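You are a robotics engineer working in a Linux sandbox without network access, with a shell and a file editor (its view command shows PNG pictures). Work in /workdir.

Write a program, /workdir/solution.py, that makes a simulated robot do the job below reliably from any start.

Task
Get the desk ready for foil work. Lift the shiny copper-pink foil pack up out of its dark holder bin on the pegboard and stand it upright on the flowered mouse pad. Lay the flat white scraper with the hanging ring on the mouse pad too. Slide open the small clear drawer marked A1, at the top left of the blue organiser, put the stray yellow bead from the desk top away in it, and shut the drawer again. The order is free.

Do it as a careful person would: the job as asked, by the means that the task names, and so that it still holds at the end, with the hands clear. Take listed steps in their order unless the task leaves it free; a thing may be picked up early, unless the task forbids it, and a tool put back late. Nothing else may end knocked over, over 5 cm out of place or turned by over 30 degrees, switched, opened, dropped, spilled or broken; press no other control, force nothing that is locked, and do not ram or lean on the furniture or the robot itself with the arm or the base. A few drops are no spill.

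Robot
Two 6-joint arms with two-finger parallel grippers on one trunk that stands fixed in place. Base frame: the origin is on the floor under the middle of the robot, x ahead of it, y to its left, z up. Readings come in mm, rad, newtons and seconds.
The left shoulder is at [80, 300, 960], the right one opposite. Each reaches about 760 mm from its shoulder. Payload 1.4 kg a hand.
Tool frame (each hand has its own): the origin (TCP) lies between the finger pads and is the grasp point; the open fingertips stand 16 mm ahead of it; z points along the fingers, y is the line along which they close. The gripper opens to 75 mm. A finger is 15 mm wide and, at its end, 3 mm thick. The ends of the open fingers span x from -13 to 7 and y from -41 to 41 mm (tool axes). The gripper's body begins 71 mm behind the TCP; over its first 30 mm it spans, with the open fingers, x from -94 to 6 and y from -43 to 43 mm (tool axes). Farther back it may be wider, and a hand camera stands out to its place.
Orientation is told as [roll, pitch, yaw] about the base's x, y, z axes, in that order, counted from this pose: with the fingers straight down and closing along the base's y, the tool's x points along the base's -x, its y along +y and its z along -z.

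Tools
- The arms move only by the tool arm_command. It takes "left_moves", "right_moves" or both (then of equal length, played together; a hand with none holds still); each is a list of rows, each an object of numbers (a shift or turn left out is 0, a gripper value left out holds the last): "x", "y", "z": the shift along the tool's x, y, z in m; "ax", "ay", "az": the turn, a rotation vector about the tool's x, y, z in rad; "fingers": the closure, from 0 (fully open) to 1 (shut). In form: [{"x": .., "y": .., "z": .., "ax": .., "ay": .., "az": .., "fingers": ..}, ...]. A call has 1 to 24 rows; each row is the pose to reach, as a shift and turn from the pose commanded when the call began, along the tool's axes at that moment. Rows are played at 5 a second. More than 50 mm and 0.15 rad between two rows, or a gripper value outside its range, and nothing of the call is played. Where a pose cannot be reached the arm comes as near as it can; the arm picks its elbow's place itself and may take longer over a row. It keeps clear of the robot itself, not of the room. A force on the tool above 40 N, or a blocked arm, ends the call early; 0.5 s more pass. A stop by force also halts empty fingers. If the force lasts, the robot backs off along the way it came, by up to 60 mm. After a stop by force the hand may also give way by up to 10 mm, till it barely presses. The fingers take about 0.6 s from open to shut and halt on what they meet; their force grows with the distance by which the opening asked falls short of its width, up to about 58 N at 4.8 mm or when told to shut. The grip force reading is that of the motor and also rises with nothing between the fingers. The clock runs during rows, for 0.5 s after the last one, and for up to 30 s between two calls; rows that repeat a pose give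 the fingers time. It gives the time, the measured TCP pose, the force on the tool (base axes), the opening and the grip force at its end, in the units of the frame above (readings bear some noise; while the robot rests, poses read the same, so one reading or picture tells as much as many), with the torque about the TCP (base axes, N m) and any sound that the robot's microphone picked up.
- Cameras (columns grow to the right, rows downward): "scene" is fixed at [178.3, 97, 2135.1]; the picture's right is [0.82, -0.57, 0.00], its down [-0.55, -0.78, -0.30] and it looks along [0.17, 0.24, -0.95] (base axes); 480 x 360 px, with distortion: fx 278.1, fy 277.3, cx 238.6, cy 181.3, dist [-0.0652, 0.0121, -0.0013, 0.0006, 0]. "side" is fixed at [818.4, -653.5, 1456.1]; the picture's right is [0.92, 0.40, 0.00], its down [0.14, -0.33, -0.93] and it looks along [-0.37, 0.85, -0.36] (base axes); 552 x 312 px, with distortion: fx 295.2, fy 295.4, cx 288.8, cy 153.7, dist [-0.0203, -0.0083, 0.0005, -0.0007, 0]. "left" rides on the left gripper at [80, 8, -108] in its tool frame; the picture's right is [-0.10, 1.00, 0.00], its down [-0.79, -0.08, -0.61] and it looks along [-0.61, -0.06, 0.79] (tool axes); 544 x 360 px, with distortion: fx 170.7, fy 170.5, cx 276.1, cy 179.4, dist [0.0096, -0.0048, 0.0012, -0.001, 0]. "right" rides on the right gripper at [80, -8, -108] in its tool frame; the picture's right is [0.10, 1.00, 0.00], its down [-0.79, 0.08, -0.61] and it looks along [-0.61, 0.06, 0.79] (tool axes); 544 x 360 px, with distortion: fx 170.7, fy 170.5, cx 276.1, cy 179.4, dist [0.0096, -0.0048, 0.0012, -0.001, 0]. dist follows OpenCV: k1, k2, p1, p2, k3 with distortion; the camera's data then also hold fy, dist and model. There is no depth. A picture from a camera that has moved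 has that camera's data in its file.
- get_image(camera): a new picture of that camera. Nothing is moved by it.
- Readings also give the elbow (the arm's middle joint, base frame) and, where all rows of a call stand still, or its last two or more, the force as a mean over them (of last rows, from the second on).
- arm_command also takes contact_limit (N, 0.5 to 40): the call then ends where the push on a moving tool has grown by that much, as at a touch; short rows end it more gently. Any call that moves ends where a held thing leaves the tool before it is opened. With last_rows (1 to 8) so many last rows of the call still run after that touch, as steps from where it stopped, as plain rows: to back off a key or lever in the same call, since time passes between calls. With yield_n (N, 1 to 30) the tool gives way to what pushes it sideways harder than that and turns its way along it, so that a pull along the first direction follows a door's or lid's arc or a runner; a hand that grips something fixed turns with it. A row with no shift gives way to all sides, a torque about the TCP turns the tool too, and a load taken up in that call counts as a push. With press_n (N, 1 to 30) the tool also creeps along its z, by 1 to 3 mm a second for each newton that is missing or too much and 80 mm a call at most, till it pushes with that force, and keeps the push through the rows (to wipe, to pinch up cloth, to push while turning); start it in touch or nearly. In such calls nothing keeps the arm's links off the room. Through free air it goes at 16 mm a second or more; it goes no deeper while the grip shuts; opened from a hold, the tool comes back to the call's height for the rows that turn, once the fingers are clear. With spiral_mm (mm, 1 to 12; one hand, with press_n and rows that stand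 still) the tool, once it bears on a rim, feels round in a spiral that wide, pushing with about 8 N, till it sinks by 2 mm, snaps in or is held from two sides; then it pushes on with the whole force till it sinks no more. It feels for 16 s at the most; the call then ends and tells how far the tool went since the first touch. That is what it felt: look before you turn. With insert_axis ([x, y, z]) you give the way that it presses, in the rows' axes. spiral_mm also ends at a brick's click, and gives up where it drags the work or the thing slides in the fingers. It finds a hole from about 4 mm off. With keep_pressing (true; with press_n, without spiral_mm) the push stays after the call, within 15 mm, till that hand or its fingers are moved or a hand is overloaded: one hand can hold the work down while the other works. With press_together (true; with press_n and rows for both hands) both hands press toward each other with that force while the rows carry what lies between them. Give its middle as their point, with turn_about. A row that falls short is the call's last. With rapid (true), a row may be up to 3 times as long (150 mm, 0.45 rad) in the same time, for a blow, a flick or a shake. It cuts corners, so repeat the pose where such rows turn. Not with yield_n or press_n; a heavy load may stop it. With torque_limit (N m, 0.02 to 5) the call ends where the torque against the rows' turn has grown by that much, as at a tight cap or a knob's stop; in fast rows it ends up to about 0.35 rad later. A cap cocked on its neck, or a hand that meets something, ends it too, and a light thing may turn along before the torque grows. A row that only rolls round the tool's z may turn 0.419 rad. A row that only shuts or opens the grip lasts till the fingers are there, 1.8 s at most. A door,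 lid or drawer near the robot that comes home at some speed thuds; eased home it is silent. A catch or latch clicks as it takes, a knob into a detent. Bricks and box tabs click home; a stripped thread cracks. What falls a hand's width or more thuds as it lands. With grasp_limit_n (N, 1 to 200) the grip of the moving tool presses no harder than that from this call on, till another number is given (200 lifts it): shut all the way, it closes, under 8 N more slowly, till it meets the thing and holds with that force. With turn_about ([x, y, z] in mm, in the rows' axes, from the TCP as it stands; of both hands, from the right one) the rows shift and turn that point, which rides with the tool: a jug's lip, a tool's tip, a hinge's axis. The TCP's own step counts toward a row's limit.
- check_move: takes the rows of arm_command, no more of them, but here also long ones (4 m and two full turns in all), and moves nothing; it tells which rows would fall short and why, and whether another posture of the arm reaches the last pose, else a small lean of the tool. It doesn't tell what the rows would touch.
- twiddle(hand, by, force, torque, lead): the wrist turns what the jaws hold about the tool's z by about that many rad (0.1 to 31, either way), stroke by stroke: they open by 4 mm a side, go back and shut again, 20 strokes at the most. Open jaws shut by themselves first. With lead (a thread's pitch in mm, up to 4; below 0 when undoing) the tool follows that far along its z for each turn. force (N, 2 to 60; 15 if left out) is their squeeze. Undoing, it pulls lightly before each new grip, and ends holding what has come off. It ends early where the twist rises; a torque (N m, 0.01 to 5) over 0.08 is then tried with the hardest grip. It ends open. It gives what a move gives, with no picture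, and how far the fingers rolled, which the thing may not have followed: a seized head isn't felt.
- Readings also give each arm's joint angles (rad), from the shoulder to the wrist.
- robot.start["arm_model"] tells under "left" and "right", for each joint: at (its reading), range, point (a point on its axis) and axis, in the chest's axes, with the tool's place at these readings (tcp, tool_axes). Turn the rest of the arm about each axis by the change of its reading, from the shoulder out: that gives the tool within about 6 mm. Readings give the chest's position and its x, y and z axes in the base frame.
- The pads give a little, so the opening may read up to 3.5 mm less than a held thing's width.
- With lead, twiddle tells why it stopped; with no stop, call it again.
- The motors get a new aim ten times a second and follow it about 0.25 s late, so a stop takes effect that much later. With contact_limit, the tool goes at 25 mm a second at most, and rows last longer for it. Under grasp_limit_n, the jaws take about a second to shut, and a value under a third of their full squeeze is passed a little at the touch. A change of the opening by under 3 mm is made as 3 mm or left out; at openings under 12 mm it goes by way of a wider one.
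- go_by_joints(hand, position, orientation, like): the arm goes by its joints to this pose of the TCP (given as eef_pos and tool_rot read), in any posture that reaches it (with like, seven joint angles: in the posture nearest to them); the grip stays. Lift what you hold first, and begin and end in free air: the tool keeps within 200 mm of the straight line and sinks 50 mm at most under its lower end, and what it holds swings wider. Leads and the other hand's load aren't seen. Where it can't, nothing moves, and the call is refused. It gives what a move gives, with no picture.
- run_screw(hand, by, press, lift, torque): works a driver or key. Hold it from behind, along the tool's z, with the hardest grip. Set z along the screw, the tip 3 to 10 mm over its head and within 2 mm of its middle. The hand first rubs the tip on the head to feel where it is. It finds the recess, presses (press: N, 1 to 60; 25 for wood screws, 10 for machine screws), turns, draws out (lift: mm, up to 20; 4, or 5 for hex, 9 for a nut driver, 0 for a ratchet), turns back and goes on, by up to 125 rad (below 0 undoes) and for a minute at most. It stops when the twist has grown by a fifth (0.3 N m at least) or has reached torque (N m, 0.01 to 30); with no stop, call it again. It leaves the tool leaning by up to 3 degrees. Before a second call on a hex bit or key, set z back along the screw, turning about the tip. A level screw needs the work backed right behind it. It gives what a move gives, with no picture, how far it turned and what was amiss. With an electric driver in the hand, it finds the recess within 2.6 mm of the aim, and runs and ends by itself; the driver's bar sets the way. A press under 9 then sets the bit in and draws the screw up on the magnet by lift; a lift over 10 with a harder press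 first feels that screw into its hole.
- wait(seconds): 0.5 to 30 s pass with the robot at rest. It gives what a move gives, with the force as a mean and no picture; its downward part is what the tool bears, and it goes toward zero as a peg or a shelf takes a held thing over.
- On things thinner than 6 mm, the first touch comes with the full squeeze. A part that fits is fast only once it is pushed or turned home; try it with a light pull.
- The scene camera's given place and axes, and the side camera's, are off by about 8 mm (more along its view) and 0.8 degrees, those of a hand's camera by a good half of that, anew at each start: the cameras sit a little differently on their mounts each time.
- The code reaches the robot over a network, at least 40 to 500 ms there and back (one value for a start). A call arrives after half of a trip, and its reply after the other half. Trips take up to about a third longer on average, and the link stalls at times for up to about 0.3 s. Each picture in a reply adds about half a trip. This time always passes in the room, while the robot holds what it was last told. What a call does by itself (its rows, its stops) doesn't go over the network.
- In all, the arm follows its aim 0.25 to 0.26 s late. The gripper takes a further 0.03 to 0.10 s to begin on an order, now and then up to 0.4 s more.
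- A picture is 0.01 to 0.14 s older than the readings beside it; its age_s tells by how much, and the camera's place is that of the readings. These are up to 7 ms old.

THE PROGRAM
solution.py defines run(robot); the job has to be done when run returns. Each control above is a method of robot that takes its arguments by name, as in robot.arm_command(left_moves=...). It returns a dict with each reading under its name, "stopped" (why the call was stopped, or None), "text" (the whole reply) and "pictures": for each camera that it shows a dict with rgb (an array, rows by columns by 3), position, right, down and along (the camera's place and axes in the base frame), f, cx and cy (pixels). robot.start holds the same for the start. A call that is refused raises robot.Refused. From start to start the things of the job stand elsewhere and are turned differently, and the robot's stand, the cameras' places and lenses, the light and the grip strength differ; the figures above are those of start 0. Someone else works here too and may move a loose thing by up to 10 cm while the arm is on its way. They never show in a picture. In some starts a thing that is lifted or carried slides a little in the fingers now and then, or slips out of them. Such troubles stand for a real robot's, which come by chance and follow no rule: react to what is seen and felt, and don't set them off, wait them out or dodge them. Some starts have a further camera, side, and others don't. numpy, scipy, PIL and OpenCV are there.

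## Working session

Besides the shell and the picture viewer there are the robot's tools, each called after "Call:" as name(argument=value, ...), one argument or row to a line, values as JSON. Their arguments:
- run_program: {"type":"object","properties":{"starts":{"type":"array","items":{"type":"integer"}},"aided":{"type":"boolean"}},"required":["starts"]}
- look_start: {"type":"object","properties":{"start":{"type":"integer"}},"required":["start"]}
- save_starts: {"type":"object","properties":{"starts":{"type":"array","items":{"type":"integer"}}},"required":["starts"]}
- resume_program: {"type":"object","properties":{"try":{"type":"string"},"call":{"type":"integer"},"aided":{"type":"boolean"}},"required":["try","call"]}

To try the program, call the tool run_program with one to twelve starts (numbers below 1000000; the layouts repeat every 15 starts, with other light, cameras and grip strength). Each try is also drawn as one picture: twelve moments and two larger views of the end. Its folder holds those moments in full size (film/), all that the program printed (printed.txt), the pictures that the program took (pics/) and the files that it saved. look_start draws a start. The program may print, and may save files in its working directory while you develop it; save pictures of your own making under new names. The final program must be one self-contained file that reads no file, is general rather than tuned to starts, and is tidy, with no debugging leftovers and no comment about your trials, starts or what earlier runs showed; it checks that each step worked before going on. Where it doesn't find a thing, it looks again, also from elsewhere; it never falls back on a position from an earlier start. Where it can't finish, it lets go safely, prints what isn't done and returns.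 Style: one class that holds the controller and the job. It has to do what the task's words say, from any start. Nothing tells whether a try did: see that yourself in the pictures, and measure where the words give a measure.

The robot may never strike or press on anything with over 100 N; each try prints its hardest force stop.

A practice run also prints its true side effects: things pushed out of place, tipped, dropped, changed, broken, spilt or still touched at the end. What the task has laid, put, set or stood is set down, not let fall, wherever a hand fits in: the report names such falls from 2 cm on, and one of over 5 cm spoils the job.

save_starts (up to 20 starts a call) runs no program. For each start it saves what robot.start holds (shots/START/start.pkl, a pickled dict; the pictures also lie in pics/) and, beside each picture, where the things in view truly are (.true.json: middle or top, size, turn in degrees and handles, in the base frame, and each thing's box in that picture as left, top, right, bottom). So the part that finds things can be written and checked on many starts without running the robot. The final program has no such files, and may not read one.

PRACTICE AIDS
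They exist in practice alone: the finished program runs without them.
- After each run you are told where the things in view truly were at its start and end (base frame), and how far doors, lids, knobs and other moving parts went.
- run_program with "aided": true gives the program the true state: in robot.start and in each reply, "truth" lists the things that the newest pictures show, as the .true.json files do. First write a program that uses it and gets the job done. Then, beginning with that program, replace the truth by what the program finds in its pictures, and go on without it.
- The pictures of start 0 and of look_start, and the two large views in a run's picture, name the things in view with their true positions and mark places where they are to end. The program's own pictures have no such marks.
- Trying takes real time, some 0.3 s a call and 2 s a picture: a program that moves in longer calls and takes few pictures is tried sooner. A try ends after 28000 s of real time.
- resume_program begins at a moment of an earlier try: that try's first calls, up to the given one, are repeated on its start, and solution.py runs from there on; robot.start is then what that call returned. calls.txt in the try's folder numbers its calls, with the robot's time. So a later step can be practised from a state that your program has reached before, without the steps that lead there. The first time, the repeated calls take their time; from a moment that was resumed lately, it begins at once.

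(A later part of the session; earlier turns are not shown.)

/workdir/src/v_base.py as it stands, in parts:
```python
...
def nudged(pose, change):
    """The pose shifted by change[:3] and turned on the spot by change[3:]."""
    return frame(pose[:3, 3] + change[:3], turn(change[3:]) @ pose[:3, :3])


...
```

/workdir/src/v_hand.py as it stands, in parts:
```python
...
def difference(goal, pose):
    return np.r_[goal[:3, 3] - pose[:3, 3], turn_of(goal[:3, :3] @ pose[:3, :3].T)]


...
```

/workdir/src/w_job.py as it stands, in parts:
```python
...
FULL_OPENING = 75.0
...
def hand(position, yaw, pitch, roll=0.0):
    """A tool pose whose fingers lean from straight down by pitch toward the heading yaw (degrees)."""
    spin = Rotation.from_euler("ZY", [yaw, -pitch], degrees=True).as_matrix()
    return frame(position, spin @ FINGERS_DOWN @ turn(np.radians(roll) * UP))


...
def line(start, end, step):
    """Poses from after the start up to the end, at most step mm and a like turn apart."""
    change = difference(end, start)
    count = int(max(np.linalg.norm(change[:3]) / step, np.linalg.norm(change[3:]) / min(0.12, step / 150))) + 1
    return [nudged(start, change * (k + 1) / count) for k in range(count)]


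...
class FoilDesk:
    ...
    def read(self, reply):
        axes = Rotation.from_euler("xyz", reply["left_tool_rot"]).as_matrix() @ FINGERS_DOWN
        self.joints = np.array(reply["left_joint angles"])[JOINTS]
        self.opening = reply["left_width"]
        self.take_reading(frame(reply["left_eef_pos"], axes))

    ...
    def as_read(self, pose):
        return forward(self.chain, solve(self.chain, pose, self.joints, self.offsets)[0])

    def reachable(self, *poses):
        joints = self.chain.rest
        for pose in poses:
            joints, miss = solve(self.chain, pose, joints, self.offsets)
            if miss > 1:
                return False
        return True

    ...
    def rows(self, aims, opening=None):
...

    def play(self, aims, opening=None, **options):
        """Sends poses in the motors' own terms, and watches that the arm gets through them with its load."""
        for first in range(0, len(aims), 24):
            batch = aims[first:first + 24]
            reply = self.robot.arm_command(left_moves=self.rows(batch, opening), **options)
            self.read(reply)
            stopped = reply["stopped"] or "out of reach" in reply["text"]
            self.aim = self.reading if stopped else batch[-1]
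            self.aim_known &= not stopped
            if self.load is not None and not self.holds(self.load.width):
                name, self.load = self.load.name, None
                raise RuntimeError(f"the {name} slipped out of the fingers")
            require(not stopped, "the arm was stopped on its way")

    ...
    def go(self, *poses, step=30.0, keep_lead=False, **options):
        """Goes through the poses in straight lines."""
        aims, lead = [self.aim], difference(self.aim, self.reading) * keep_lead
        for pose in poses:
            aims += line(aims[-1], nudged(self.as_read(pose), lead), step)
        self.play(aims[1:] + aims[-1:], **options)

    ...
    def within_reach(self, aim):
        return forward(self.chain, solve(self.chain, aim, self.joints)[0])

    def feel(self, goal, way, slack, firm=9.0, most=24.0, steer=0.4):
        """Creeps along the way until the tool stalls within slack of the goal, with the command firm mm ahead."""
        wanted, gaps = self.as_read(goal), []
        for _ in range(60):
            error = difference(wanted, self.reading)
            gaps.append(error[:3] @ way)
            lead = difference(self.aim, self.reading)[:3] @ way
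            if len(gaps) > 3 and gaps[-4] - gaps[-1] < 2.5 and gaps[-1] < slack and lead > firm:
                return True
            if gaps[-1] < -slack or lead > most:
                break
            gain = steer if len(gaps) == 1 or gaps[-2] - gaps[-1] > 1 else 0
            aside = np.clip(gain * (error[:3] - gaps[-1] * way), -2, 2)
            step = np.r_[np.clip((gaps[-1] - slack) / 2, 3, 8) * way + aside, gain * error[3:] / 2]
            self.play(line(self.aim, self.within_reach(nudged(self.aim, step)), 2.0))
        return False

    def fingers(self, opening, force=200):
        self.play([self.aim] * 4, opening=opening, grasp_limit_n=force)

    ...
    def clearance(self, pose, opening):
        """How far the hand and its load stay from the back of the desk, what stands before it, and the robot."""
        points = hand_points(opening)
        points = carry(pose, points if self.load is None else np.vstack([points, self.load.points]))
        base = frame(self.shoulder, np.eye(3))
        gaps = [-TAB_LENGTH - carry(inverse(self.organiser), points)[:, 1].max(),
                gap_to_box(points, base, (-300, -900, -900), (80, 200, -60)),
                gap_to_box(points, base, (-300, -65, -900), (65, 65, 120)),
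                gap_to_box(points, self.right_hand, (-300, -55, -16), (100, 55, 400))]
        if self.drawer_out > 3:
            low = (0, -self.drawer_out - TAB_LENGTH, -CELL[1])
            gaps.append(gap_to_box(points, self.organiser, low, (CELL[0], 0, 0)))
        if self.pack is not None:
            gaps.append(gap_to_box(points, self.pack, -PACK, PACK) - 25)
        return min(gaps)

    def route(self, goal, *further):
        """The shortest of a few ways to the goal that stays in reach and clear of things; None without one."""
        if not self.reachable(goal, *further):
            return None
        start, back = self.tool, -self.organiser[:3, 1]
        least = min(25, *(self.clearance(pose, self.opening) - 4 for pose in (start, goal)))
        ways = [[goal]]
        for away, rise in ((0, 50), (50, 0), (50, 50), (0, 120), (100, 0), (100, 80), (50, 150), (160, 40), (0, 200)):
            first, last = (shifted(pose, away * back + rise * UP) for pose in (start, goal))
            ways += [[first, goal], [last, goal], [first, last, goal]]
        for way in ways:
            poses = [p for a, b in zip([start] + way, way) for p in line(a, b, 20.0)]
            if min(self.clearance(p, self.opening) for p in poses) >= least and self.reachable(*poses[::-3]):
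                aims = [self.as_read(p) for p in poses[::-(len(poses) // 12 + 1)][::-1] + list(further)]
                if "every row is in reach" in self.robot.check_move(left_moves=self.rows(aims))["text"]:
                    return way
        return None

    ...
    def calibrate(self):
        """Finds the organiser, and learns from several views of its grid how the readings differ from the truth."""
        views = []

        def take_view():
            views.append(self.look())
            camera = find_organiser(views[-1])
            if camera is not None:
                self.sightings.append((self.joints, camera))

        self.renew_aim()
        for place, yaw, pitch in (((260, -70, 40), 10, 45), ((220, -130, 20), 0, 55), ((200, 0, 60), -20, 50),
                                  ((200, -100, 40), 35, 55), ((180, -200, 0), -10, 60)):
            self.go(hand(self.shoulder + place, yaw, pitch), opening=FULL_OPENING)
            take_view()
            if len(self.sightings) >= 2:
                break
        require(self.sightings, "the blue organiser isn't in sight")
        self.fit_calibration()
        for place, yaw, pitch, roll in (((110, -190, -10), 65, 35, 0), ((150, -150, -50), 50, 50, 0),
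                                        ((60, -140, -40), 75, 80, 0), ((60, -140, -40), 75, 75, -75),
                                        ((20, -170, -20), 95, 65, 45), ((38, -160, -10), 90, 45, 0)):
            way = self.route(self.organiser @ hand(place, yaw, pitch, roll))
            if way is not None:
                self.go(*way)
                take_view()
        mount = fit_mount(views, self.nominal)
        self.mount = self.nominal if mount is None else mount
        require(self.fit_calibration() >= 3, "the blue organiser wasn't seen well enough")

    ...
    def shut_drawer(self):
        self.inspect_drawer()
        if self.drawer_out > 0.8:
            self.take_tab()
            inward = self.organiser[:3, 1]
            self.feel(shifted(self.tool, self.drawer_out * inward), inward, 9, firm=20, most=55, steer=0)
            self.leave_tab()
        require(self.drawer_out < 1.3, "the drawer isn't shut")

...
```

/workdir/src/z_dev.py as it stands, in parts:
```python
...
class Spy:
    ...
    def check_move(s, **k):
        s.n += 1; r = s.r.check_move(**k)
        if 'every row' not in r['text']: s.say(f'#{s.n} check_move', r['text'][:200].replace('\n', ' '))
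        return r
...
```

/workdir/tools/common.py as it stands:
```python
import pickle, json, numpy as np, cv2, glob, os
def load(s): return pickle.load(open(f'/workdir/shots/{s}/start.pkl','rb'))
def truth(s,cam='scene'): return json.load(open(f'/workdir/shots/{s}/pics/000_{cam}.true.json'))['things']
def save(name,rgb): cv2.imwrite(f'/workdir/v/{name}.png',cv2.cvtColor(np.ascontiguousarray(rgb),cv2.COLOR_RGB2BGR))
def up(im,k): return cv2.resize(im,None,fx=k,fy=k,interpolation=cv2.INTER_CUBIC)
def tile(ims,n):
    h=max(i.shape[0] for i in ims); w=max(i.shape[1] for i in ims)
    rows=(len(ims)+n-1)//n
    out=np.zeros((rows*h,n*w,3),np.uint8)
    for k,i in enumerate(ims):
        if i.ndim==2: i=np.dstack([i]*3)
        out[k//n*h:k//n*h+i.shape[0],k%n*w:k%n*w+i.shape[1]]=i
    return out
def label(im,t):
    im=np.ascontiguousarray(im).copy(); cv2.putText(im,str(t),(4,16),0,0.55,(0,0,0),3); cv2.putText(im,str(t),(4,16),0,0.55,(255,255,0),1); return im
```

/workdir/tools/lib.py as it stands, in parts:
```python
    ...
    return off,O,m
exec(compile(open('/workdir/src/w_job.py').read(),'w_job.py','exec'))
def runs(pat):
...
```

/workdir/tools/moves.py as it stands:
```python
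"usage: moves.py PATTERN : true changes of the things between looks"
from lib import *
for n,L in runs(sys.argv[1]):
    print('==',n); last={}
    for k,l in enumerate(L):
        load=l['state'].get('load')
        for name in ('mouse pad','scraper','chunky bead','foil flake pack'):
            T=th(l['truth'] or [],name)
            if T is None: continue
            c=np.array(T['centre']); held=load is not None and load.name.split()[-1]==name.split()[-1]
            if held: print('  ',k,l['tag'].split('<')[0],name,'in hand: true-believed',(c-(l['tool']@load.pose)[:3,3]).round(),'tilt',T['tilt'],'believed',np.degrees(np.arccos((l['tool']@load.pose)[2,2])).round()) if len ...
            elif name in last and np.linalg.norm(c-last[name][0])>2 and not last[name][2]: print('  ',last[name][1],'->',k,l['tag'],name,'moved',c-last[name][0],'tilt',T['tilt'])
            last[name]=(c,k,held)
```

Call:
run_program(
  starts=[2,4,6,7,8,9,11,12],
  aided=true,
)

```text
start 2: the program ran to its end; ended at 271 s after 220 calls; force stops 0; side effects: none; picture: runs/012_start2/film.png
truly, at the start (base frame, mm): foil flake pack middle [391.0, 658.0, 1244.0], turned -45.0 degrees; mouse pad middle [516.0, -58.0, 736.0], turned 112.0 degrees; scraper middle [432.0, 220.0, 739.0], turned -45.0 degrees; bead organiser drawer middle [660.0, 283.0, 907.0], slid to 0.0 (shut 0.0, open 101.0); chunky bead middle [328.0, 78.0, 743.0], turned 62.0 degrees; two-way radio volume knob middle [563.0, 443.0, 883.0], turned to 0.0 degrees (shut 0.0, open 120.0); two-way radio talk button middle [536.0, 474.0, 837.0], slid to -0.0 (shut 0.0, open 3.0); two-way radio middle [555.0, 453.0, 872.0], turned -49.0 degrees; two-way radio volume knob middle [515.0, 499.0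, 883.0], turned to 0.0 degrees (shut 0.0, open 120.0); two-way radio middle [604.0, 396.0, 872.0], turned -49.0 degrees; two-way radio middle [506.0, 509.0, 872.0], turned -49.0 degrees; two-way radio talk button middle [488.0, 530.0, 837.0], slid to -0.0 (shut 0.0, open 3.0); hand cream tube middle [624.0, 260.0, 1000.0], turned -61.0 degrees; radio charger middle [530.0, 481.0, 757.0], turned -49.0 degrees; bead organiser drawer middle [660.0, 283.0, 858.0], slid to 0.0 (shut 0.0, open 101.0); two-way radio volume knob middle [465.0, 556.0, 883.0], turned to 0.0 degrees (shut 0.0, open 120.0)
truly, at the end (base frame, mm): foil flake pack middle [525.0, -2.0, 803.0], turned -83.0 degrees; mouse pad middle [516.0, -58.0, 736.0], turned 112.0 degrees; scraper middle [474.0, -76.0, 742.0], turned -157.0 degrees; bead organiser drawer middle [662.0, 284.0, 907.0], slid to 0.0 (shut 0.0, open 101.0); hand gel bottle middle [694.0, 133.0, 1003.0], turned -45.0 degrees; spray glue can middle [686.0, -325.0, 870.0], turned -45.0 degrees; bead tube middle [716.0, 146.0, 907.0], turned 29.0 degrees; hand cream tube middle [626.0, 261.0, 1000.0], turned -61.0 degrees; bead tube middle [716.0, 147.0, 857.0], turned 29.0 degrees; card reader middle [776.0, -8.0, 961.0], turned -61.0 degrees; bead organiser drawer middle [735.0, 150.0, 907.0], slid to 0.0 (shut 0.0, open 101.0); bead tube middle [679.0, 214.0, 857.0], turned 30.0 degrees; bead organiser drawer middle [699.0, 217.0, 907.0], slid to 0.0 (shut 0.0, open 101.0); bead organiser drawer middle [772.0, 83.0, 907.0], slid to 0.0 (shut 0.0, open 101.0); bead organiser drawer middle [735.0, 150.0, 858.0], slid to 0.0 (shut 0.0, open 101.0); bead tube middle [717.0, 147.0, 808.0], turned 27.0 degrees
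truly, parts that move: bead organiser drawer slides from 0 (shut) to 101 (open) mm: 0 at the start, 0 to 85.8 on the way, 0 at the end; two-way radio volume knob turns from 0 (shut) to 120 (open) degrees: 0 at the start, 0 to 0 on the way, 0 at the end; two-way radio talk button slides from 0 (shut) to 3 (open) mm: -0 at the start, -0 to -0 on the way, -0 at the end; two-way radio volume knob turns from 0 (shut) to 120 (open) degrees: 0 at the start, 0 to 0 on the way, 0 at the end; two-way radio volume knob turns from 0 (shut) to 120 (open) degrees: 0 at the start, 0 to 0 on the way, 0 at the end; two-way radio volume knob turns from 0 (shut) to 120 (open) degrees: 0 at the start, 0 to 0 on the way, 0 at the end; two-way radio volume knob turns from 0 (shut) to 120 (open) degrees: 0 at the start, 0 to 0 on the way, 0 at the end

start 4: the program ran to its end; ended at 8 s after 8 calls; force stops 0; side effects: none; picture: runs/012_start4/film.png
truly, at the start (base frame, mm): foil flake pack middle [379.0, 652.0, 1244.0], turned 132.0 degrees; mouse pad middle [478.0, -27.0, 736.0], turned 172.0 degrees; scraper middle [432.0, 220.0, 739.0], turned -45.0 degrees; bead organiser drawer middle [660.0, 283.0, 907.0], slid to 0.0 (shut 0.0, open 101.0); chunky bead middle [305.0, 103.0, 743.0], turned -138.0 degrees; bead organiser top row first drawer top [661.0, 284.0, 897.0], turned -61.0 degrees; two-way radio talk button middle [536.0, 474.0, 837.0], slid to -0.0 (shut 0.0, open 3.0); two-way radio middle [555.0, 453.0, 872.0], turned -49.0 degrees; two-way radio volume knob middle [515.0, 499.0, 883.0], turned to 0.0 degrees (shut 0.0, open 120.0); two-way radio middle [604.0, 396.0, 872.0], turned -49.0 degrees; two-way radio middle [506.0, 509.0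, 872.0], turned -49.0 degrees; two-way radio talk button middle [488.0, 530.0, 837.0], slid to -0.0 (shut 0.0, open 3.0); hand cream tube middle [624.0, 260.0, 1000.0], turned -61.0 degrees; radio charger middle [530.0, 481.0, 757.0], turned -49.0 degrees; bead organiser drawer middle [660.0, 283.0, 858.0], slid to 0.0 (shut 0.0, open 101.0); two-way radio volume knob middle [465.0, 556.0, 883.0], turned to 0.0 degrees (shut 0.0, open 120.0)
truly, at the end (base frame, mm): foil flake pack middle [379.0, 652.0, 1244.0], turned 132.0 degrees; mouse pad middle [478.0, -27.0, 736.0], turned 172.0 degrees; scraper middle [432.0, 220.0, 739.0], turned -45.0 degrees; bead organiser drawer middle [660.0, 283.0, 907.0], slid to 0.0 (shut 0.0, open 101.0); chunky bead middle [305.0, 103.0, 743.0], turned -138.0 degrees; bead organiser top row first drawer top [661.0, 284.0, 897.0], turned -61.0 degrees; spray glue can middle [686.0, -325.0, 870.0], turned -45.0 degrees; sealed snap tub middle [732.0, -400.0, 834.0], turned -48.0 degrees; hand cream tube middle [624.0, 260.0, 1000.0], turned -61.0 degrees; sealed snap tub middle [732.0, -400.0, 768.0], turned -43.0 degrees; two-way radio volume knob middle [563.0, 443.0, 883.0], turned to 0.0 degrees (shut 0.0, open 120.0); two-way radio volume knob middle [515.0, 499.0, 883.0], turned to 0.0 degrees (shut 0.0, open 120.0); two-way radio volume knob middle [612.0, 386.0, 883.0], turned to 0.0 degrees (shut 0.0, open 120.0); two-way radio talk button middle [536.0, 474.0, 837.0], slid to -0.0 (shut 0.0, open 3.0); two-way radio talk button middle [585.0, 417.0, 837.0], slid to -0.0 (shut 0.0, open 3.0); two-way radio middle [555.0, 453.0, 872.0], turned -49.0 degrees
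truly, parts that move: bead organiser drawer slides from 0 (shut) to 101 (open) mm: 0 at the start, 0 to 0 on the way, 0 at the end; two-way radio talk button slides from 0 (shut) to 3 (open) mm: -0 at the start, -0 to -0 on the way, -0 at the end; two-way radio volume knob turns from 0 (shut) to 120 (open) degrees: 0 at the start, 0 to 0 on the way, 0 at the end; two-way radio volume knob turns from 0 (shut) to 120 (open) degrees: 0 at the start, 0 to 0 on the way, 0 at the end; two-way radio volume knob turns from 0 (shut) to 120 (open) degrees: 0 at the start, 0 to 0 on the way, 0 at the end; two-way radio volume knob turns from 0 (shut) to 120 (open) degrees: 0 at the start, 0 to 0 on the way, 0 at the end
calibrate: the arm was stopped on its way
o
    self.play(aims[1:] + aims[-1:], **options)
    ~~~~~~~~~^^^^^^^^^^^^^^^^^^^^^^^^^^^^^^^^^
  File "solution.py", line 1342, in play
    super().play(aims, opening, **o); ok = True
    ~~~~~~~~~~~~^^^^^^^^^^^^^^^^^^^^
  File "solution.py", line 774, in play
    require(not stopped, "the arm was stopped on its way")
    ~~~~~~~^^^^^^^^^^^^^^^^^^^^^^^^^^^^^^^^^^^^^^^^^^^^^^^
  File "solution.py", line 700, in require
    raise RuntimeError(trouble)
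RuntimeError: the arm was stopped on its way

start 6: the program ran to its end; ended at 256 s after 223 calls; force stops 0; side effects: none; picture: runs/012_start6/film.png
truly, at the start (base frame, mm): foil flake pack middle [426.0, 694.0, 1244.0], turned -45.0 degrees; mouse pad middle [574.0, -34.0, 736.0], turned 131.0 degrees; scraper middle [468.0, 256.0, 739.0], turned -45.0 degrees; bead organiser drawer middle [696.0, 318.0, 907.0], slid to 0.0 (shut 0.0, open 101.0); chunky bead middle [360.0, 67.0, 743.0], turned 78.0 degrees; two-way radio volume knob middle [598.0, 478.0, 883.0], turned to 0.0 degrees (shut 0.0, open 120.0); two-way radio talk button middle [572.0, 509.0, 837.0], slid to -0.0 (shut 0.0, open 3.0); two-way radio middle [590.0, 488.0, 872.0], turned -49.0 degrees; two-way radio volume knob middle [550.0, 534.0, 883.0], turned to 0.0 degrees (shut 0.0, open 120.0); two-way radio middle [639.0, 432.0, 872.0], turned -49.0 degrees; hand cream tube middle [660.0, 295.0, 1000.0], turned -61.0 degrees; two-way radio middle [541.0, 544.0, 872.0], turned -49.0 degrees; two-way radio talk button middle [523.0, 565.0, 837.0], slid to -0.0 (shut 0.0, open 3.0); bead organiser drawer middle [696.0, 318.0, 858.0], slid to 0.0 (shut 0.0, open 101.0); radio charger middle [566.0, 516.0, 757.0], turned -49.0 degrees; bead organiser drawer middle [696.0, 318.0, 809.0], slid to 0.0 (shut 0.0, open 101.0)
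truly, at the end (base frame, mm): foil flake pack middle [642.0, -75.0, 803.0], turned -142.0 degrees; mouse pad middle [574.0, -34.0, 736.0], turned 131.0 degrees; scraper middle [520.0, -37.0, 742.0], turned -138.0 degrees; bead organiser drawer middle [703.0, 321.0, 907.0], slid to 0.0 (shut 0.0, open 101.0); hand gel bottle middle [732.0, 170.0, 1003.0], turned -46.0 degrees; card reader middle [813.0, 28.0, 961.0], turned -62.0 degrees; bead tube middle [755.0, 183.0, 857.0], turned 28.0 degrees; spray glue can middle [721.0, -290.0, 870.0], turned -45.0 degrees; bead organiser drawer middle [774.0, 186.0, 907.0], slid to 0.0 (shut 0.0, open 101.0); hand cream tube middle [666.0, 299.0, 1000.0], turned -62.0 degrees; bead organiser drawer middle [810.0, 119.0, 907.0], slid to 0.0 (shut 0.0, open 101.0); bead tube middle [719.0, 251.0, 857.0], turned 29.0 degrees; bead organiser drawer middle [774.0, 186.0, 858.0], slid to 0.0 (shut 0.0, open 101.0); bead tube middle [755.0, 183.0, 808.0], turned 26.0 degrees; bead organiser drawer middle [738.0, 254.0, 907.0], slid to 0.0 (shut 0.0, open 101.0); bead organiser drawer middle [810.0, 119.0, 858.0], slid to 0.0 (shut 0.0, open 101.0)
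truly, parts that move: bead organiser drawer slides from 0 (shut) to 101 (open) mm: 0 at the start, 0 to 88.3 on the way, 0 at the end; two-way radio volume knob turns from 0 (shut) to 120 (open) degrees: 0 at the start, 0 to 0 on the way, 0 at the end; two-way radio talk button slides from 0 (shut) to 3 (open) mm: -0 at the start, -0 to -0 on the way, -0 at the end; two-way radio volume knob turns from 0 (shut) to 120 (open) degrees: 0 at the start, 0 to 0 on the way, 0 at the end; vinyl plotter go button slides from 0 (shut) to 3 (open) mm: -0 at the start, -0 to -0 on the way, -0 at the end; two-way radio volume knob turns from 0 (shut) to 120 (open) degrees: 0 at the start, 0 to 0 on the way, 0 at the end; two-way radio volume knob turns from 0 (shut) to 120 (open) degrees: 0 at the start, 0 to 0 on the way, 0 at the end; two-way radio volume knob turns from 0 (shut) to 120 (open) degrees: 0 at the start, 0 to 0 on the way, 0 at the end

start 7: the program ran to its end; ended at 309 s after 220 calls; force stops 0; side effects: none; picture: runs/012_start7/film.png
truly, at the start (base frame, mm): foil flake pack middle [356.0, 694.0, 1244.0], turned -45.0 degrees; mouse pad middle [521.0, -5.0, 736.0], turned -40.0 degrees; scraper middle [397.0, 256.0, 739.0], turned -45.0 degrees; bead organiser drawer middle [625.0, 318.0, 907.0], slid to 0.0 (shut 0.0, open 101.0); chunky bead middle [306.0, 15.0, 743.0], turned -50.0 degrees; two-way radio volume knob middle [528.0, 478.0, 883.0], turned to 0.0 degrees (shut 0.0, open 120.0); hand cream tube middle [589.0, 295.0, 1000.0], turned -61.0 degrees; two-way radio middle [568.0, 432.0, 872.0], turned -49.0 degrees; bead organiser drawer middle [625.0, 318.0, 858.0], slid to 0.0 (shut 0.0, open 101.0); two-way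 radio middle [519.0, 488.0, 872.0], turned -49.0 degrees; two-way radio talk button middle [501.0, 509.0, 837.0], slid to -0.0 (shut 0.0, open 3.0); bead organiser drawer middle [625.0, 318.0, 809.0], slid to 0.0 (shut 0.0, open 101.0); two-way radio volume knob middle [479.0, 534.0, 883.0], turned to 0.0 degrees (shut 0.0, open 120.0); spray glue can middle [651.0, -290.0, 870.0], turned -45.0 degrees; bead organiser drawer middle [625.0, 318.0, 760.0], slid to 0.0 (shut 0.0, open 101.0); two-way radio middle [471.0, 544.0, 872.0], turned -49.0 degrees
truly, at the end (base frame, mm): foil flake pack middle [480.0, 62.0, 803.0], turned -121.0 degrees; mouse pad middle [521.0, -5.0, 736.0], turned -40.0 degrees; scraper middle [493.0, -39.0, 742.0], turned -130.0 degrees; bead organiser drawer middle [632.0, 322.0, 907.0], slid to 0.0 (shut 0.0, open 101.0); hand gel bottle middle [661.0, 170.0, 1003.0], turned -46.0 degrees; spray glue can middle [651.0, -290.0, 870.0], turned -45.0 degrees; bead tube middle [684.0, 183.0, 907.0], turned 28.0 degrees; bead tube middle [649.0, 251.0, 907.0], turned 27.0 degrees; bead tube middle [684.0, 184.0, 857.0], turned 28.0 degrees; hand cream tube middle [596.0, 299.0, 1000.0], turned -62.0 degrees; bead organiser drawer middle [703.0, 186.0, 907.0], slid to 0.0 (shut 0.0, open 101.0); card reader middle [742.0, 28.0, 961.0], turned -62.0 degrees; bead tube middle [648.0, 251.0, 857.0], turned 29.0 degrees; bead organiser drawer middle [739.0, 119.0, 907.0], slid to 0.0 (shut 0.0, open 101.0); bead organiser drawer middle [668.0, 254.0, 907.0], slid to 0.0 (shut 0.0, open 101.0); bead organiser drawer middle [703.0, 186.0, 858.0], slid to 0.0 (shut 0.0, open 101.0)
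truly, parts that move: bead organiser drawer slides from 0 (shut) to 101 (open) mm: 0 at the start, 0 to 87.1 on the way, 0 at the end; two-way radio volume knob turns from 0 (shut) to 120 (open) degrees: 0 at the start, 0 to 0 on the way, 0 at the end; two-way radio talk button slides from 0 (shut) to 3 (open) mm: -0 at the start, -0 to -0 on the way, -0 at the end; two-way radio volume knob turns from 0 (shut) to 120 (open) degrees: 0 at the start, 0 to 0 on the way, 0 at the end; two-way radio volume knob turns from 0 (shut) to 120 (open) degrees: 0 at the start, 0 to 0 on the way, 0 at the end; two-way radio volume knob turns from 0 (shut) to 120 (open) degrees: 0 at the start, 0 to 0 on the way, 0 at the end; pliers moving handle turns from 0 (shut) to 35 (open) degrees: -0 at the start, -0 to -0 on the way, -0 at the end

start 8: the program ran to its end; ended at 8 s after 8 calls; force stops 0; side effects: none; picture: runs/012_start8/film.png
truly, at the start (base frame, mm): foil flake pack middle [320.0, 658.0, 1244.0], turned -45.0 degrees; mouse pad middle [460.0, -26.0, 736.0], turned 154.0 degrees; scraper middle [362.0, 220.0, 739.0], turned -45.0 degrees; bead organiser drawer middle [589.0, 283.0, 907.0], slid to 0.0 (shut 0.0, open 101.0); chunky bead middle [249.0, 71.0, 743.0], turned 7.0 degrees; spray glue can middle [615.0, -325.0, 870.0], turned -45.0 degrees; two-way radio volume knob middle [444.0, 499.0, 883.0], turned to 0.0 degrees (shut 0.0, open 120.0); two-way radio middle [484.0, 453.0, 872.0], turned -49.0 degrees; two-way radio middle [533.0, 396.0, 872.0], turned -49.0 degrees; two-way radio middle [435.0, 509.0, 872.0], turned -49.0 degrees; two-way radio talk button middle [417.0, 530.0, 837.0], slid to -0.0 (shut 0.0,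 open 3.0); two-way radio volume knob middle [395.0, 556.0, 883.0], turned to 0.0 degrees (shut 0.0, open 120.0); radio charger middle [460.0, 481.0, 757.0], turned -49.0 degrees; hand cream tube middle [554.0, 260.0, 1000.0], turned -61.0 degrees; bead organiser drawer middle [589.0, 283.0, 858.0], slid to 0.0 (shut 0.0, open 101.0); sealed snap tub middle [661.0, -400.0, 834.0], turned -48.0 degrees
truly, at the end (base frame, mm): foil flake pack middle [320.0, 658.0, 1244.0], turned -45.0 degrees; mouse pad middle [460.0, -26.0, 736.0], turned 154.0 degrees; scraper middle [362.0, 220.0, 739.0], turned -45.0 degrees; bead organiser drawer middle [589.0, 283.0, 907.0], slid to 0.0 (shut 0.0, open 101.0); spray glue can middle [615.0, -325.0, 870.0], turned -45.0 degrees; hand cream tube middle [554.0, 260.0, 1000.0], turned -61.0 degrees; sealed snap tub middle [661.0, -400.0, 834.0], turned -48.0 degrees; sealed snap tub middle [661.0, -400.0, 768.0], turned -43.0 degrees; two-way radio volume knob middle [492.0, 443.0, 883.0], turned to 0.0 degrees (shut 0.0, open 120.0); two-way radio volume knob middle [542.0, 386.0, 883.0], turned to 0.0 degrees (shut 0.0, open 120.0); two-way radio talk button middle [515.0, 417.0, 837.0], slid to -0.0 (shut 0.0, open 3.0); bead organiser drawer middle [589.0, 283.0, 858.0], slid to 0.0 (shut 0.0, open 101.0); two-way radio volume knob middle [444.0, 499.0, 883.0], turned to 0.0 degrees (shut 0.0, open 120.0); two-way radio talk button middle [466.0, 474.0, 837.0], slid to -0.0 (shut 0.0, open 3.0); two-way radio middle [533.0, 396.0, 872.0], turned -49.0 degrees; two-way radio middle [484.0, 453.0, 872.0], turned -49.0 degrees
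truly, parts that move: bead organiser drawer slides from 0 (shut) to 101 (open) mm: 0 at the start, 0 to 0 on the way, 0 at the end; two-way radio volume knob turns from 0 (shut) to 120 (open) degrees: 0 at the start, 0 to 0 on the way, 0 at the end; two-way radio talk button slides from 0 (shut) to 3 (open) mm: -0 at the start, -0 to -0 on the way, -0 at the end; two-way radio volume knob turns from 0 (shut) to 120 (open) degrees: 0 at the start, 0 to 0 on the way, 0 at the end; two-way radio volume knob turns from 0 (shut) to 120 (open) degrees: 0 at the start, 0 to 0 on the way, 0 at the end; two-way radio volume knob turns from 0 (shut) to 120 (open) degrees: 0 at the start, 0 to 0 on the way, 0 at the end; two-way radio volume knob turns from 0 (shut) to 120 (open) degrees: 0 at the start, 0 to 0 on the way, 0 at the end
calibrate: the arm was stopped on its way
o
    self.play(aims[1:] + aims[-1:], **options)
    ~~~~~~~~~^^^^^^^^^^^^^^^^^^^^^^^^^^^^^^^^^
  File "solution.py", line 1342, in play
    super().play(aims, opening, **o); ok = True
    ~~~~~~~~~~~~^^^^^^^^^^^^^^^^^^^^
  File "solution.py", line 774, in play
    require(not stopped, "the arm was stopped on its way")
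    ~~~~~~~^^^^^^^^^^^^^^^^^^^^^^^^^^^^^^^^^^^^^^^^^^^^^^^
  File "solution.py", line 700, in require
    raise RuntimeError(trouble)
RuntimeError: the arm was stopped on its way

start 9: the program ran to its end; ended at 271 s after 224 calls; force stops 0; side effects: none; picture: runs/012_start9/film.png
truly, at the start (base frame, mm): foil flake pack middle [356.0, 623.0, 1244.0], turned -45.0 degrees; mouse pad middle [450.0, -132.0, 736.0], turned -141.0 degrees; scraper middle [397.0, 185.0, 739.0], turned -45.0 degrees; bead organiser drawer middle [625.0, 248.0, 907.0], slid to 0.0 (shut 0.0, open 101.0); chunky bead middle [294.0, 13.0, 743.0], turned -180.0 degrees; two-way radio volume knob middle [528.0, 408.0, 883.0], turned to 0.0 degrees (shut 0.0, open 120.0); two-way radio talk button middle [501.0, 439.0, 837.0], slid to -0.0 (shut 0.0, open 3.0); two-way radio middle [519.0, 418.0, 872.0], turned -49.0 degrees; two-way radio volume knob middle [479.0, 464.0, 883.0], turned to 0.0 degrees (shut 0.0, open 120.0); two-way radio middle [568.0, 361.0, 872.0], turned -49.0 degrees; two-way radio middle [471.0, 473.0, 872.0], turned -49.0 degrees; two-way radio talk button middle [452.0, 495.0, 837.0], slid to -0.0 (shut 0.0, open 3.0); radio charger middle [495.0, 445.0, 757.0], turned -49.0 degrees; two-way radio volume knob middle [430.0, 520.0, 883.0], turned to 0.0 degrees (shut 0.0, open 120.0); bead organiser drawer middle [625.0, 248.0, 858.0], slid to 0.0 (shut 0.0, open 101.0); hand cream tube middle [589.0, 225.0, 1000.0], turned -61.0 degrees
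truly, at the end (base frame, mm): foil flake pack middle [434.0, -144.0, 803.0], turned -142.0 degrees; mouse pad middle [450.0, -132.0, 736.0], turned -141.0 degrees; scraper middle [511.0, -89.0, 742.0], turned -141.0 degrees; bead organiser drawer middle [632.0, 251.0, 907.0], slid to 0.0 (shut 0.0, open 101.0); chunky bead middle [620.0, 249.0, 907.0], turned -94.0 degrees; spray glue can middle [651.0, -361.0, 870.0], turned -45.0 degrees; hand gel bottle middle [662.0, 99.0, 1003.0], turned -46.0 degrees; sealed snap tub middle [697.0, -435.0, 834.0], turned -48.0 degrees; sealed snap tub middle [697.0, -435.0, 768.0], turned -43.0 degrees; card reader middle [742.0, -43.0, 961.0], turned -62.0 degrees; bead tube middle [684.0, 113.0, 857.0], turned 28.0 degrees; hand cream tube middle [596.0, 228.0, 1000.0], turned -62.0 degrees; bead organiser drawer middle [704.0, 116.0, 907.0], slid to 0.0 (shut 0.0, open 101.0); bead organiser drawer middle [739.0, 48.0, 907.0], slid to 0.0 (shut 0.0, open 101.0); bead tube middle [685.0, 113.0, 808.0], turned 26.0 degrees; bead organiser drawer middle [704.0, 116.0, 858.0], slid to 0.0 (shut 0.0, open 101.0)
truly, parts that move: bead organiser drawer slides from 0 (shut) to 101 (open) mm: 0 at the start, 0 to 86.2 on the way, 0 at the end; two-way radio volume knob turns from 0 (shut) to 120 (open) degrees: 0 at the start, 0 to 0 on the way, 0 at the end; two-way radio talk button slides from 0 (shut) to 3 (open) mm: -0 at the start, -0 to -0 on the way, -0 at the end; two-way radio volume knob turns from 0 (shut) to 120 (open) degrees: 0 at the start, 0 to 0 on the way, 0 at the end; two-way radio volume knob turns from 0 (shut) to 120 (open) degrees: 0 at the start, 0 to 0 on the way, 0 at the end; two-way radio volume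 knob turns from 0 (shut) to 120 (open) degrees: 0 at the start, 0 to 0 on the way, 0 at the end; two-way radio volume knob turns from 0 (shut) to 120 (open) degrees: 0 at the start, 0 to 0 on the way, 0 at the end; vinyl plotter go button slides from 0 (shut) to 3 (open) mm: -0 at the start, -0 to -0 on the way, -0 at the end

start 11: the program ran to its end; ended at 296 s after 243 calls; force stops 0; side effects: none; picture: runs/012_start11/film.png
truly, at the start (base frame, mm): foil flake pack middle [356.0, 623.0, 1244.0], turned -45.0 degrees; mouse pad middle [494.0, -151.0, 736.0], turned 65.0 degrees; scraper middle [397.0, 185.0, 739.0], turned -45.0 degrees; bead organiser drawer middle [625.0, 248.0, 907.0], slid to 0.0 (shut 0.0, open 101.0); chunky bead middle [301.0, -45.0, 743.0], turned -176.0 degrees; two-way radio middle [519.0, 418.0, 872.0], turned -49.0 degrees; two-way radio volume knob middle [479.0, 464.0, 883.0], turned to 0.0 degrees (shut 0.0, open 120.0); two-way radio middle [568.0, 361.0, 872.0], turned -49.0 degrees; two-way radio middle [471.0, 473.0, 872.0], turned -49.0 degrees; two-way radio talk button middle [452.0, 495.0, 837.0], slid to -0.0 (shut 0.0, open 3.0); radio charger middle [495.0, 445.0, 757.0], turned -49.0 degrees; two-way radio volume knob middle [430.0, 520.0, 883.0], turned to 0.0 degrees (shut 0.0, open 120.0); bead organiser drawer middle [625.0, 248.0, 858.0], slid to 0.0 (shut 0.0, open 101.0); hand cream tube middle [589.0, 225.0, 1000.0], turned -61.0 degrees; two-way radio middle [421.0, 530.0, 872.0], turned -49.0 degrees; bead organiser drawer middle [625.0, 248.0, 809.0], slid to 0.0 (shut 0.0, open 101.0)
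truly, at the end (base frame, mm): foil flake pack middle [491.0, -177.0, 803.0], turned -173.0 degrees; mouse pad middle [494.0, -151.0, 736.0], turned 65.0 degrees; scraper middle [530.0, -94.0, 742.0], turned -117.0 degrees; bead organiser drawer middle [632.0, 251.0, 907.0], slid to 0.0 (shut 0.0, open 101.0); spray glue can middle [651.0, -361.0, 870.0], turned -45.0 degrees; hand gel bottle middle [662.0, 99.0, 1003.0], turned -46.0 degrees; card reader middle [742.0, -43.0, 961.0], turned -62.0 degrees; bead tube middle [720.0, 45.0, 907.0], turned 28.0 degrees; bead tube middle [720.0, 45.0, 857.0], turned 27.0 degrees; sealed snap tub middle [697.0, -435.0, 834.0], turned -48.0 degrees; bead organiser drawer middle [739.0, 48.0, 907.0], slid to 0.0 (shut 0.0, open 101.0); bead organiser drawer middle [703.0, 116.0, 907.0], slid to 0.0 (shut 0.0, open 101.0); sealed snap tub middle [697.0, -435.0, 768.0], turned -43.0 degrees; bead tube middle [720.0, 45.0, 808.0], turned 28.0 degrees; bead organiser drawer middle [739.0, 48.0, 858.0], slid to 0.0 (shut 0.0, open 101.0); bead organiser drawer middle [775.0, -20.0, 907.0], slid to 0.0 (shut 0.0, open 101.0)
truly, parts that move: bead organiser drawer slides from 0 (shut) to 101 (open) mm: 0 at the start, 0 to 87.6 on the way, 0 at the end; two-way radio volume knob turns from 0 (shut) to 120 (open) degrees: 0 at the start, 0 to 0 on the way, 0 at the end; two-way radio talk button slides from 0 (shut) to 3 (open) mm: -0 at the start, -0 to -0 on the way, -0 at the end; two-way radio volume knob turns from 0 (shut) to 120 (open) degrees: 0 at the start, 0 to 0 on the way, 0 at the end; two-way radio volume knob turns from 0 (shut) to 120 (open) degrees: 0 at the start, 0 to 0 on the way, 0 at the end; two-way radio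 volume knob turns from 0 (shut) to 120 (open) degrees: 0 at the start, 0 to 0 on the way, 0 at the end; two-way radio volume knob turns from 0 (shut) to 120 (open) degrees: 0 at the start, 0 to 0 on the way, 0 at the end
put_bead_in_drawer: the bead isn't between the fingers

start 12: the program ran to its end; ended at 252 s after 214 calls; force stops 0; side effects: none; picture: runs/012_start12/film.png
truly, at the start (base frame, mm): foil flake pack middle [462.0, 658.0, 1244.0], turned -45.0 degrees; mouse pad middle [523.0, 26.0, 736.0], turned -123.0 degrees; scraper middle [503.0, 220.0, 739.0], turned -45.0 degrees; bead organiser drawer middle [731.0, 283.0, 907.0], slid to 0.0 (shut 0.0, open 101.0); chunky bead middle [371.0, 91.0, 743.0], turned -154.0 degrees; bead organiser top row first drawer top [732.0, 284.0, 897.0], turned -61.0 degrees; two-way radio volume knob middle [585.0, 499.0, 883.0], turned to 0.0 degrees (shut 0.0, open 120.0); two-way radio middle [625.0, 453.0, 872.0], turned -49.0 degrees; two-way radio middle [577.0, 509.0, 872.0], turned -49.0 degrees; two-way radio talk button middle [558.0, 530.0, 837.0], slid to -0.0 (shut 0.0, open 3.0); two-way radio volume knob middle [536.0, 556.0, 883.0], turned to 0.0 degrees (shut 0.0, open 120.0); two-way radio middle [675.0, 396.0, 872.0], turned -49.0 degrees; radio charger middle [601.0, 481.0, 757.0], turned -49.0 degrees; two-way radio middle [528.0, 565.0, 872.0], turned -49.0 degrees; two-way radio talk button middle [509.0, 586.0, 837.0], slid to -0.0 (shut 0.0, open 3.0); hand cream tube middle [695.0, 260.0, 1000.0], turned -61.0 degrees
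truly, at the end (base frame, mm): foil flake pack middle [563.0, 36.0, 803.0], turned -118.0 degrees; mouse pad middle [523.0, 26.0, 736.0], turned -123.0 degrees; scraper middle [485.0, -36.0, 742.0], turned -123.0 degrees; bead organiser drawer middle [732.0, 284.0, 907.0], slid to 0.0 (shut 0.0, open 101.0); chunky bead middle [719.0, 277.0, 907.0], turned -93.0 degrees; bead organiser top row first drawer top [733.0, 284.0, 897.0], turned -61.0 degrees; hand cream tube middle [696.0, 261.0, 1000.0], turned -61.0 degrees; hand gel bottle middle [764.0, 133.0, 1003.0], turned -45.0 degrees; bead tube middle [713.0, 281.0, 857.0], turned 30.0 degrees; bead organiser drawer middle [769.0, 217.0, 907.0], slid to 0.0 (shut 0.0, open 101.0); spray glue can middle [757.0, -325.0, 870.0], turned -45.0 degrees; bead tube middle [750.0, 214.0, 808.0], turned 28.0 degrees; bead organiser drawer middle [769.0, 217.0, 858.0], slid to 0.0 (shut 0.0, open 101.0); bead organiser drawer middle [732.0, 284.0, 858.0], slid to 0.0 (shut 0.0, open 101.0); bead tube middle [713.0, 280.0, 808.0], turned 30.0 degrees; bead organiser drawer middle [806.0, 150.0, 907.0], slid to 0.0 (shut 0.0, open 101.0)
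truly, parts that move: bead organiser drawer slides from 0 (shut) to 101 (open) mm: 0 at the start, 0 to 87.1 on the way, 0 at the end; two-way radio volume knob turns from 0 (shut) to 120 (open) degrees: 0 at the start, 0 to 0 on the way, 0 at the end; two-way radio talk button slides from 0 (shut) to 3 (open) mm: -0 at the start, -0 to -0 on the way, -0 at the end; two-way radio volume knob turns from 0 (shut) to 120 (open) degrees: 0 at the start, 0 to 0 on the way, 0 at the end; vinyl plotter go button slides from 0 (shut) to 3 (open) mm: -0 at the start, -0 to -0 on the way, -0 at the end; two-way radio volume knob turns from 0 (shut) to 120 (open) degrees: 0 at the start, 0 to 0 on the way, 0 at the end; vinyl plotter load button slides from 0 (shut) to 3 (open) mm: -0 at the start, -0 to -0 on the way, -0 at the end; two-way radio volume knob turns from 0 (shut) to 120 (open) degrees: 0 at the start, 0 to 0 on the way, 0 at the end
```

```bash
cd /workdir; for s in 4 8; do head -12 runs/012_start$s/trace.txt | cut -c1-330; done; for s in 2 6 7 9 11 12; do echo == $s; grep -E "shut_drawer.*FEEL|TROUBLE|STOP|check_move|sound|heard" runs/012_start$s/trace.txt | sed -E 's/gap\/lead.{110}/.../' | cut -c1-330; grep DRAWER runs/012_start$s/trace.txt | tail -1; done; cd tools; python moves.py '012*' | grep -v -E "inspect_drawer:1363|stand_pack"
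```

```text
#1 by joints [395.4 297.7 889.2] [395.4, 297.4, 889.2] 0.8
#2 t3 calibrate:927 at [321.1 229.2 959.5] [10. 45.] lag [ 1.2 -0.9  0.5] F [1.9, -0.2, 1.8] w 75.0 0.1  
#3 LOOK 0 take_view:919<calibrate:928
#4 t5 calibrate:927 at [278.9 169.2 939.5] [-0. 55.] lag [-1.  -0.9  0.5] F [1.9, -1.4, 1.5] w 75.0 0.0  
#5 LOOK 1 take_view:919<calibrate:928
#6 t6 calibrate:927 at [275.4 215.9 957.8] [-7. 54.] lag [0. 0. 0.] F [0.4, -2.2, 1.6] w 75.0 0.1 STOP  ["left hand out of reach, approached as far as the arm can: row 2 (row 2: the arm would meet the robot's body; short by 5."]
TROUBLE RuntimeError: the arm was stopped on its way
#7 t7 retreat:840<retreat:1364 at [275.4 216.  957.8] [-7. 54.] lag [0.  0.1 0. ] F [0.2, -2.1, 1.9] w 75.0 0.0  
#8 t8 retreat:842<retreat:1364 at [275.4 216.  957.7] [-7. 54.] lag [0. 0. 0.] F [0.0, -0.5, 1.3] w 75.0 0.0 STOP  ["left hand out of reach, approached as far as the arm can: row 1 (row 1: the arm would meet the robot's body; short by 8."]
Traceback (most recent call last):
  File "solution.py", line 1288, in attempt
    step()
#1 by joints [307.2 298.4 885. ] [307.3, 298.2, 885.0] 0.8
#2 t3 calibrate:927 at [319.5 229.5 959.2] [10. 45.] lag [-0.5 -0.5  0.2] F [0.7, -0.3, 1.1] w 75.0 0.1  
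#3 LOOK 0 take_view:919<calibrate:928
#4 t5 calibrate:927 at [279.4 170.7 939.2] [-0. 54.] lag [-0.6  0.7  0.2] F [1.1, -1.7, 1.8] w 75.0 0.1  
#5 LOOK 1 take_view:919<calibrate:928
#6 t6 calibrate:927 at [275.5 215.9 957.4] [-7. 54.] lag [0. 0. 0.] F [0.3, -2.6, 0.5] w 75.0 0.1 STOP  ["left hand out of reach, approached as far as the arm can: row 2 (row 2: the arm would meet the robot's body; short by 5."]
TROUBLE RuntimeError: the arm was stopped on its way
#7 t8 retreat:840<retreat:1364 at [275.5 216.  957.4] [-7. 54.] lag [0.  0.1 0. ] F [0.6, -2.5, 0.4] w 75.0 0.0  
#8 t8 retreat:842<retreat:1364 at [275.5 216.  957.3] [-7. 54.] lag [0. 0. 0.] F [0.8, -1.9, 1.3] w 75.0 0.0 STOP  ["left hand out of reach, approached as far as the arm can: row 1 (row 1: the arm would meet the robot's body; short by 9."]
Traceback (most recent call last):
  File "solution.py", line 1288, in attempt
    step()
== 2
#112 t132 shut_drawer:1112 at [580.8 239.  908.8] [28. 65.] lag [-8.4 -0.8  0. ] F [-8.0, -0.5, 3.0] w 20.7 51.8  ['heard: thud']
#117 t138 shut_drawer:1112 FEEL True err [ 3.8  2.9 -1.3] lead [19.4  6.2  0.5] F [-17.5, -1.2, 3.4] ... -2.4/13 -2.7/16 -3.2/19 -4.7/20
   DRAWER -0.5 mark 1.0 q 0.86
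== 6
#113 t124 shut_drawer:1112 at [617.5 274.9 910.8] [29. 64.] lag [-8.3 -1.6 -0.7] F [-10.2, 0.3, 1.2] w 21.0 57.2  ['heard: thud']
#120 t132 shut_drawer:1112 FEEL False err [ 8.7  6.9 -0.7] lead [19.6  6.7  1.1] F [-21.2, -0.9, 5.1] ...-2.7/11 -2.9/13 -3.2/16 -3.8/19 -6.1/19 -7.8/20 -10.9/20
   DRAWER -0.75 mark 0.75 q 0.81
== 7
#115 t157 shut_drawer:1112 FEEL False err [ 7.8  7.2 -1.1] lead [17.4  5.9 -0.6] F [-18.4, -3.0, 6.0] ...-2.4/11 -2.8/14 -3.2/16 -5.8/17 -8.6/17 -10.3/18
   DRAWER 0.25 mark 0.5 q 0.86
== 9
#110 t128 shut_drawer:1112 at [547.3 209.6 908.5] [29. 64.] lag [-6.4  1.1  1.1] F [-6.6, 1.4, 0.8] w 21.1 54.0  ['heard: thud']
#118 t137 shut_drawer:1112 FEEL False err [ 8.4  7.1 -0.9] lead [19.8  5.4 -0.2] F [-17.9, -1.0, 4.8] ...-2.5/10 -2.8/13 -3.0/16 -4.0/18 -6.8/18 -9.1/19 -10.7/20
   DRAWER -0.5 mark 1.0 q 0.87
== 11
TROUBLE RuntimeError: the bead isn't between the fingers
#136 t160 shut_drawer:1112 at [546.6 202.4 908.6] [29. 65.] lag [-5.9 -0.8  0.8] F [-10.0, 2.5, 0.6] w 20.8 58.5  ['heard: thud']
#144 t168 shut_drawer:1112 FEEL False err [ 8.2  7.2 -0.7] lead [19.4  6.8 -0.5] F [-21.1, 1.9, 5.3] ...-1.9/11 -2.1/14 -2.6/16 -4.0/18 -5.7/19 -8.1/20 -10.7/20
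   DRAWER 0.25 mark 0.5 q 0.88
== 12
#113 t128 shut_drawer:1112 FEEL True err [ 3.9  1.9 -0.7] lead [18.2  8.8 -2.5] F [-18.0, -0.4, 3.1] ... -2.5/13 -2.7/16 -3.0/18 -4.4/20
   DRAWER -0.25 mark 1.0 q 0.87
== 012_start11
   14 -> 15 pick:1042<put_bead_in_drawer:1139 chunky bead moved [ 60. -66.   0.] tilt 0
   24 -> 25 inspect_drawer:1070<inspect_drawer:1362 chunky bead moved [84. 46.  0.] tilt 0
== 012_start12
   20 -> 21 inspect_drawer:1070<inspect_drawer:1362 chunky bead moved [77. 43.  0.] tilt 0
== 012_start2
   20 -> 21 inspect_drawer:1070<inspect_drawer:1362 chunky bead moved [77. 42.  0.] tilt 0
== 012_start4
== 012_start6
   20 -> 21 inspect_drawer:1070<inspect_drawer:1362 chunky bead moved [84. 46.  0.] tilt 0
== 012_start7
   20 -> 21 inspect_drawer:1070<inspect_drawer:1362 chunky bead moved [84. 45.  0.] tilt 0
== 012_start8
== 012_start9
   20 -> 21 inspect_drawer:1070<inspect_drawer:1362 chunky bead moved [82. 45.  0.] tilt 0
```

```bash
cd /workdir; python - <<'E'
p='/workdir/src/w_job.py'; s=open(p).read()
a=s.index("    def feel(self"); b=s.index("    def fingers(self")
s=s[:a]+'''    def feel(self, goal, way, slack, pace=3.0, firm=9.0, most=24.0, steer=0.4):
        """Creeps along the way until the tool stalls within slack of the goal, with the command firm mm ahead."""
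        wanted, gaps = self.as_read(goal), []
        for _ in range(70):
            error = difference(wanted, self.reading)
            gaps.append(error[:3] @ way)
            lead = difference(self.aim, self.reading)[:3] @ way
            if len(gaps) > 3 and gaps[-4] - gaps[-1] < 0.8 * pace and gaps[-1] < slack and lead > firm:
                return True
            if gaps[-1] < -slack or lead > most:
                break
            gain = steer if len(gaps) == 1 or gaps[-2] - gaps[-1] > 1 else 0
            aside = np.clip(gain * (error[:3] - gaps[-1] * way), -2, 2)
            stride = np.clip((gaps[-1] - slack) / 3, pace, 9)
            step = np.r_[stride * way + aside, gain * error[3:] / 2]
            self.play(line(self.aim, self.within_reach(nudged(self.aim, step)), stride / 2))
        return False

'''+s[b:]
s=s.replace("inward, 9, firm=20, most=55, steer=0)","inward, 2.2, pace=1.5, most=45, steer=0)")
s=s.replace('''(((260, -70, 40), 10, 45), ((220, -130, 20), 0, 55), ((200, 0, 60), -20, 50),
                                  ((200, -100, 40), 35, 55), ((180, -200, 0), -10, 60)):
            self.go(hand(self.shoulder + place, yaw, pitch), opening=FULL_OPENING)
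            take_view()
''','''(((260, -70, 80), 10, 45), ((220, -130, 60), 0, 55), ((250, -40, 120), -20, 50),
                                  ((250, -100, 110), 35, 55), ((210, -200, 50), -10, 60)):
            pose = hand(self.shoulder + place, yaw, pitch)
            if self.playable(line(self.tool, pose, 30.0)):
                self.go(pose, opening=FULL_OPENING)
                take_view()
''')
s=s.replace('''            if min(self.clearance(p, self.opening) for p in poses) >= least and self.reachable(*poses[::-3]):
                aims = [self.as_read(p) for p in poses[::-(len(poses) // 12 + 1)][::-1] + list(further)]
                if "every row is in reach" in self.robot.check_move(left_moves=self.rows(aims))["text"]:
                    return way
''','''            if (min(self.clearance(p, self.opening) for p in poses) >= least and self.reachable(*poses[::-3])
                    and self.playable(poses + list(further))):
                return way
''')
s=s.replace('''    def play(self, aims''','''    def playable(self, poses):
        """Whether the robot itself sees nothing against this path."""
        aims = [self.as_read(pose) for pose in poses[::-(len(poses) // 20 + 1)][::-1]]
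        return "every row is in reach" in self.robot.check_move(left_moves=self.rows(aims))["text"]

    def play(self, aims''')
s=s.replace("(80, 200, -60))","(80, 200, -40))").replace("(65, 65, 120))","(65, 65, 145))")
open(p,'w').write(s)
E
cd tools; python - <<'E'
from common import *
d=load(0); im=d['pictures']['scene']['rgb']
save('a',up(np.array(im,np.uint8)[:300,60:440],3))
E
```

```text
(no output)
```

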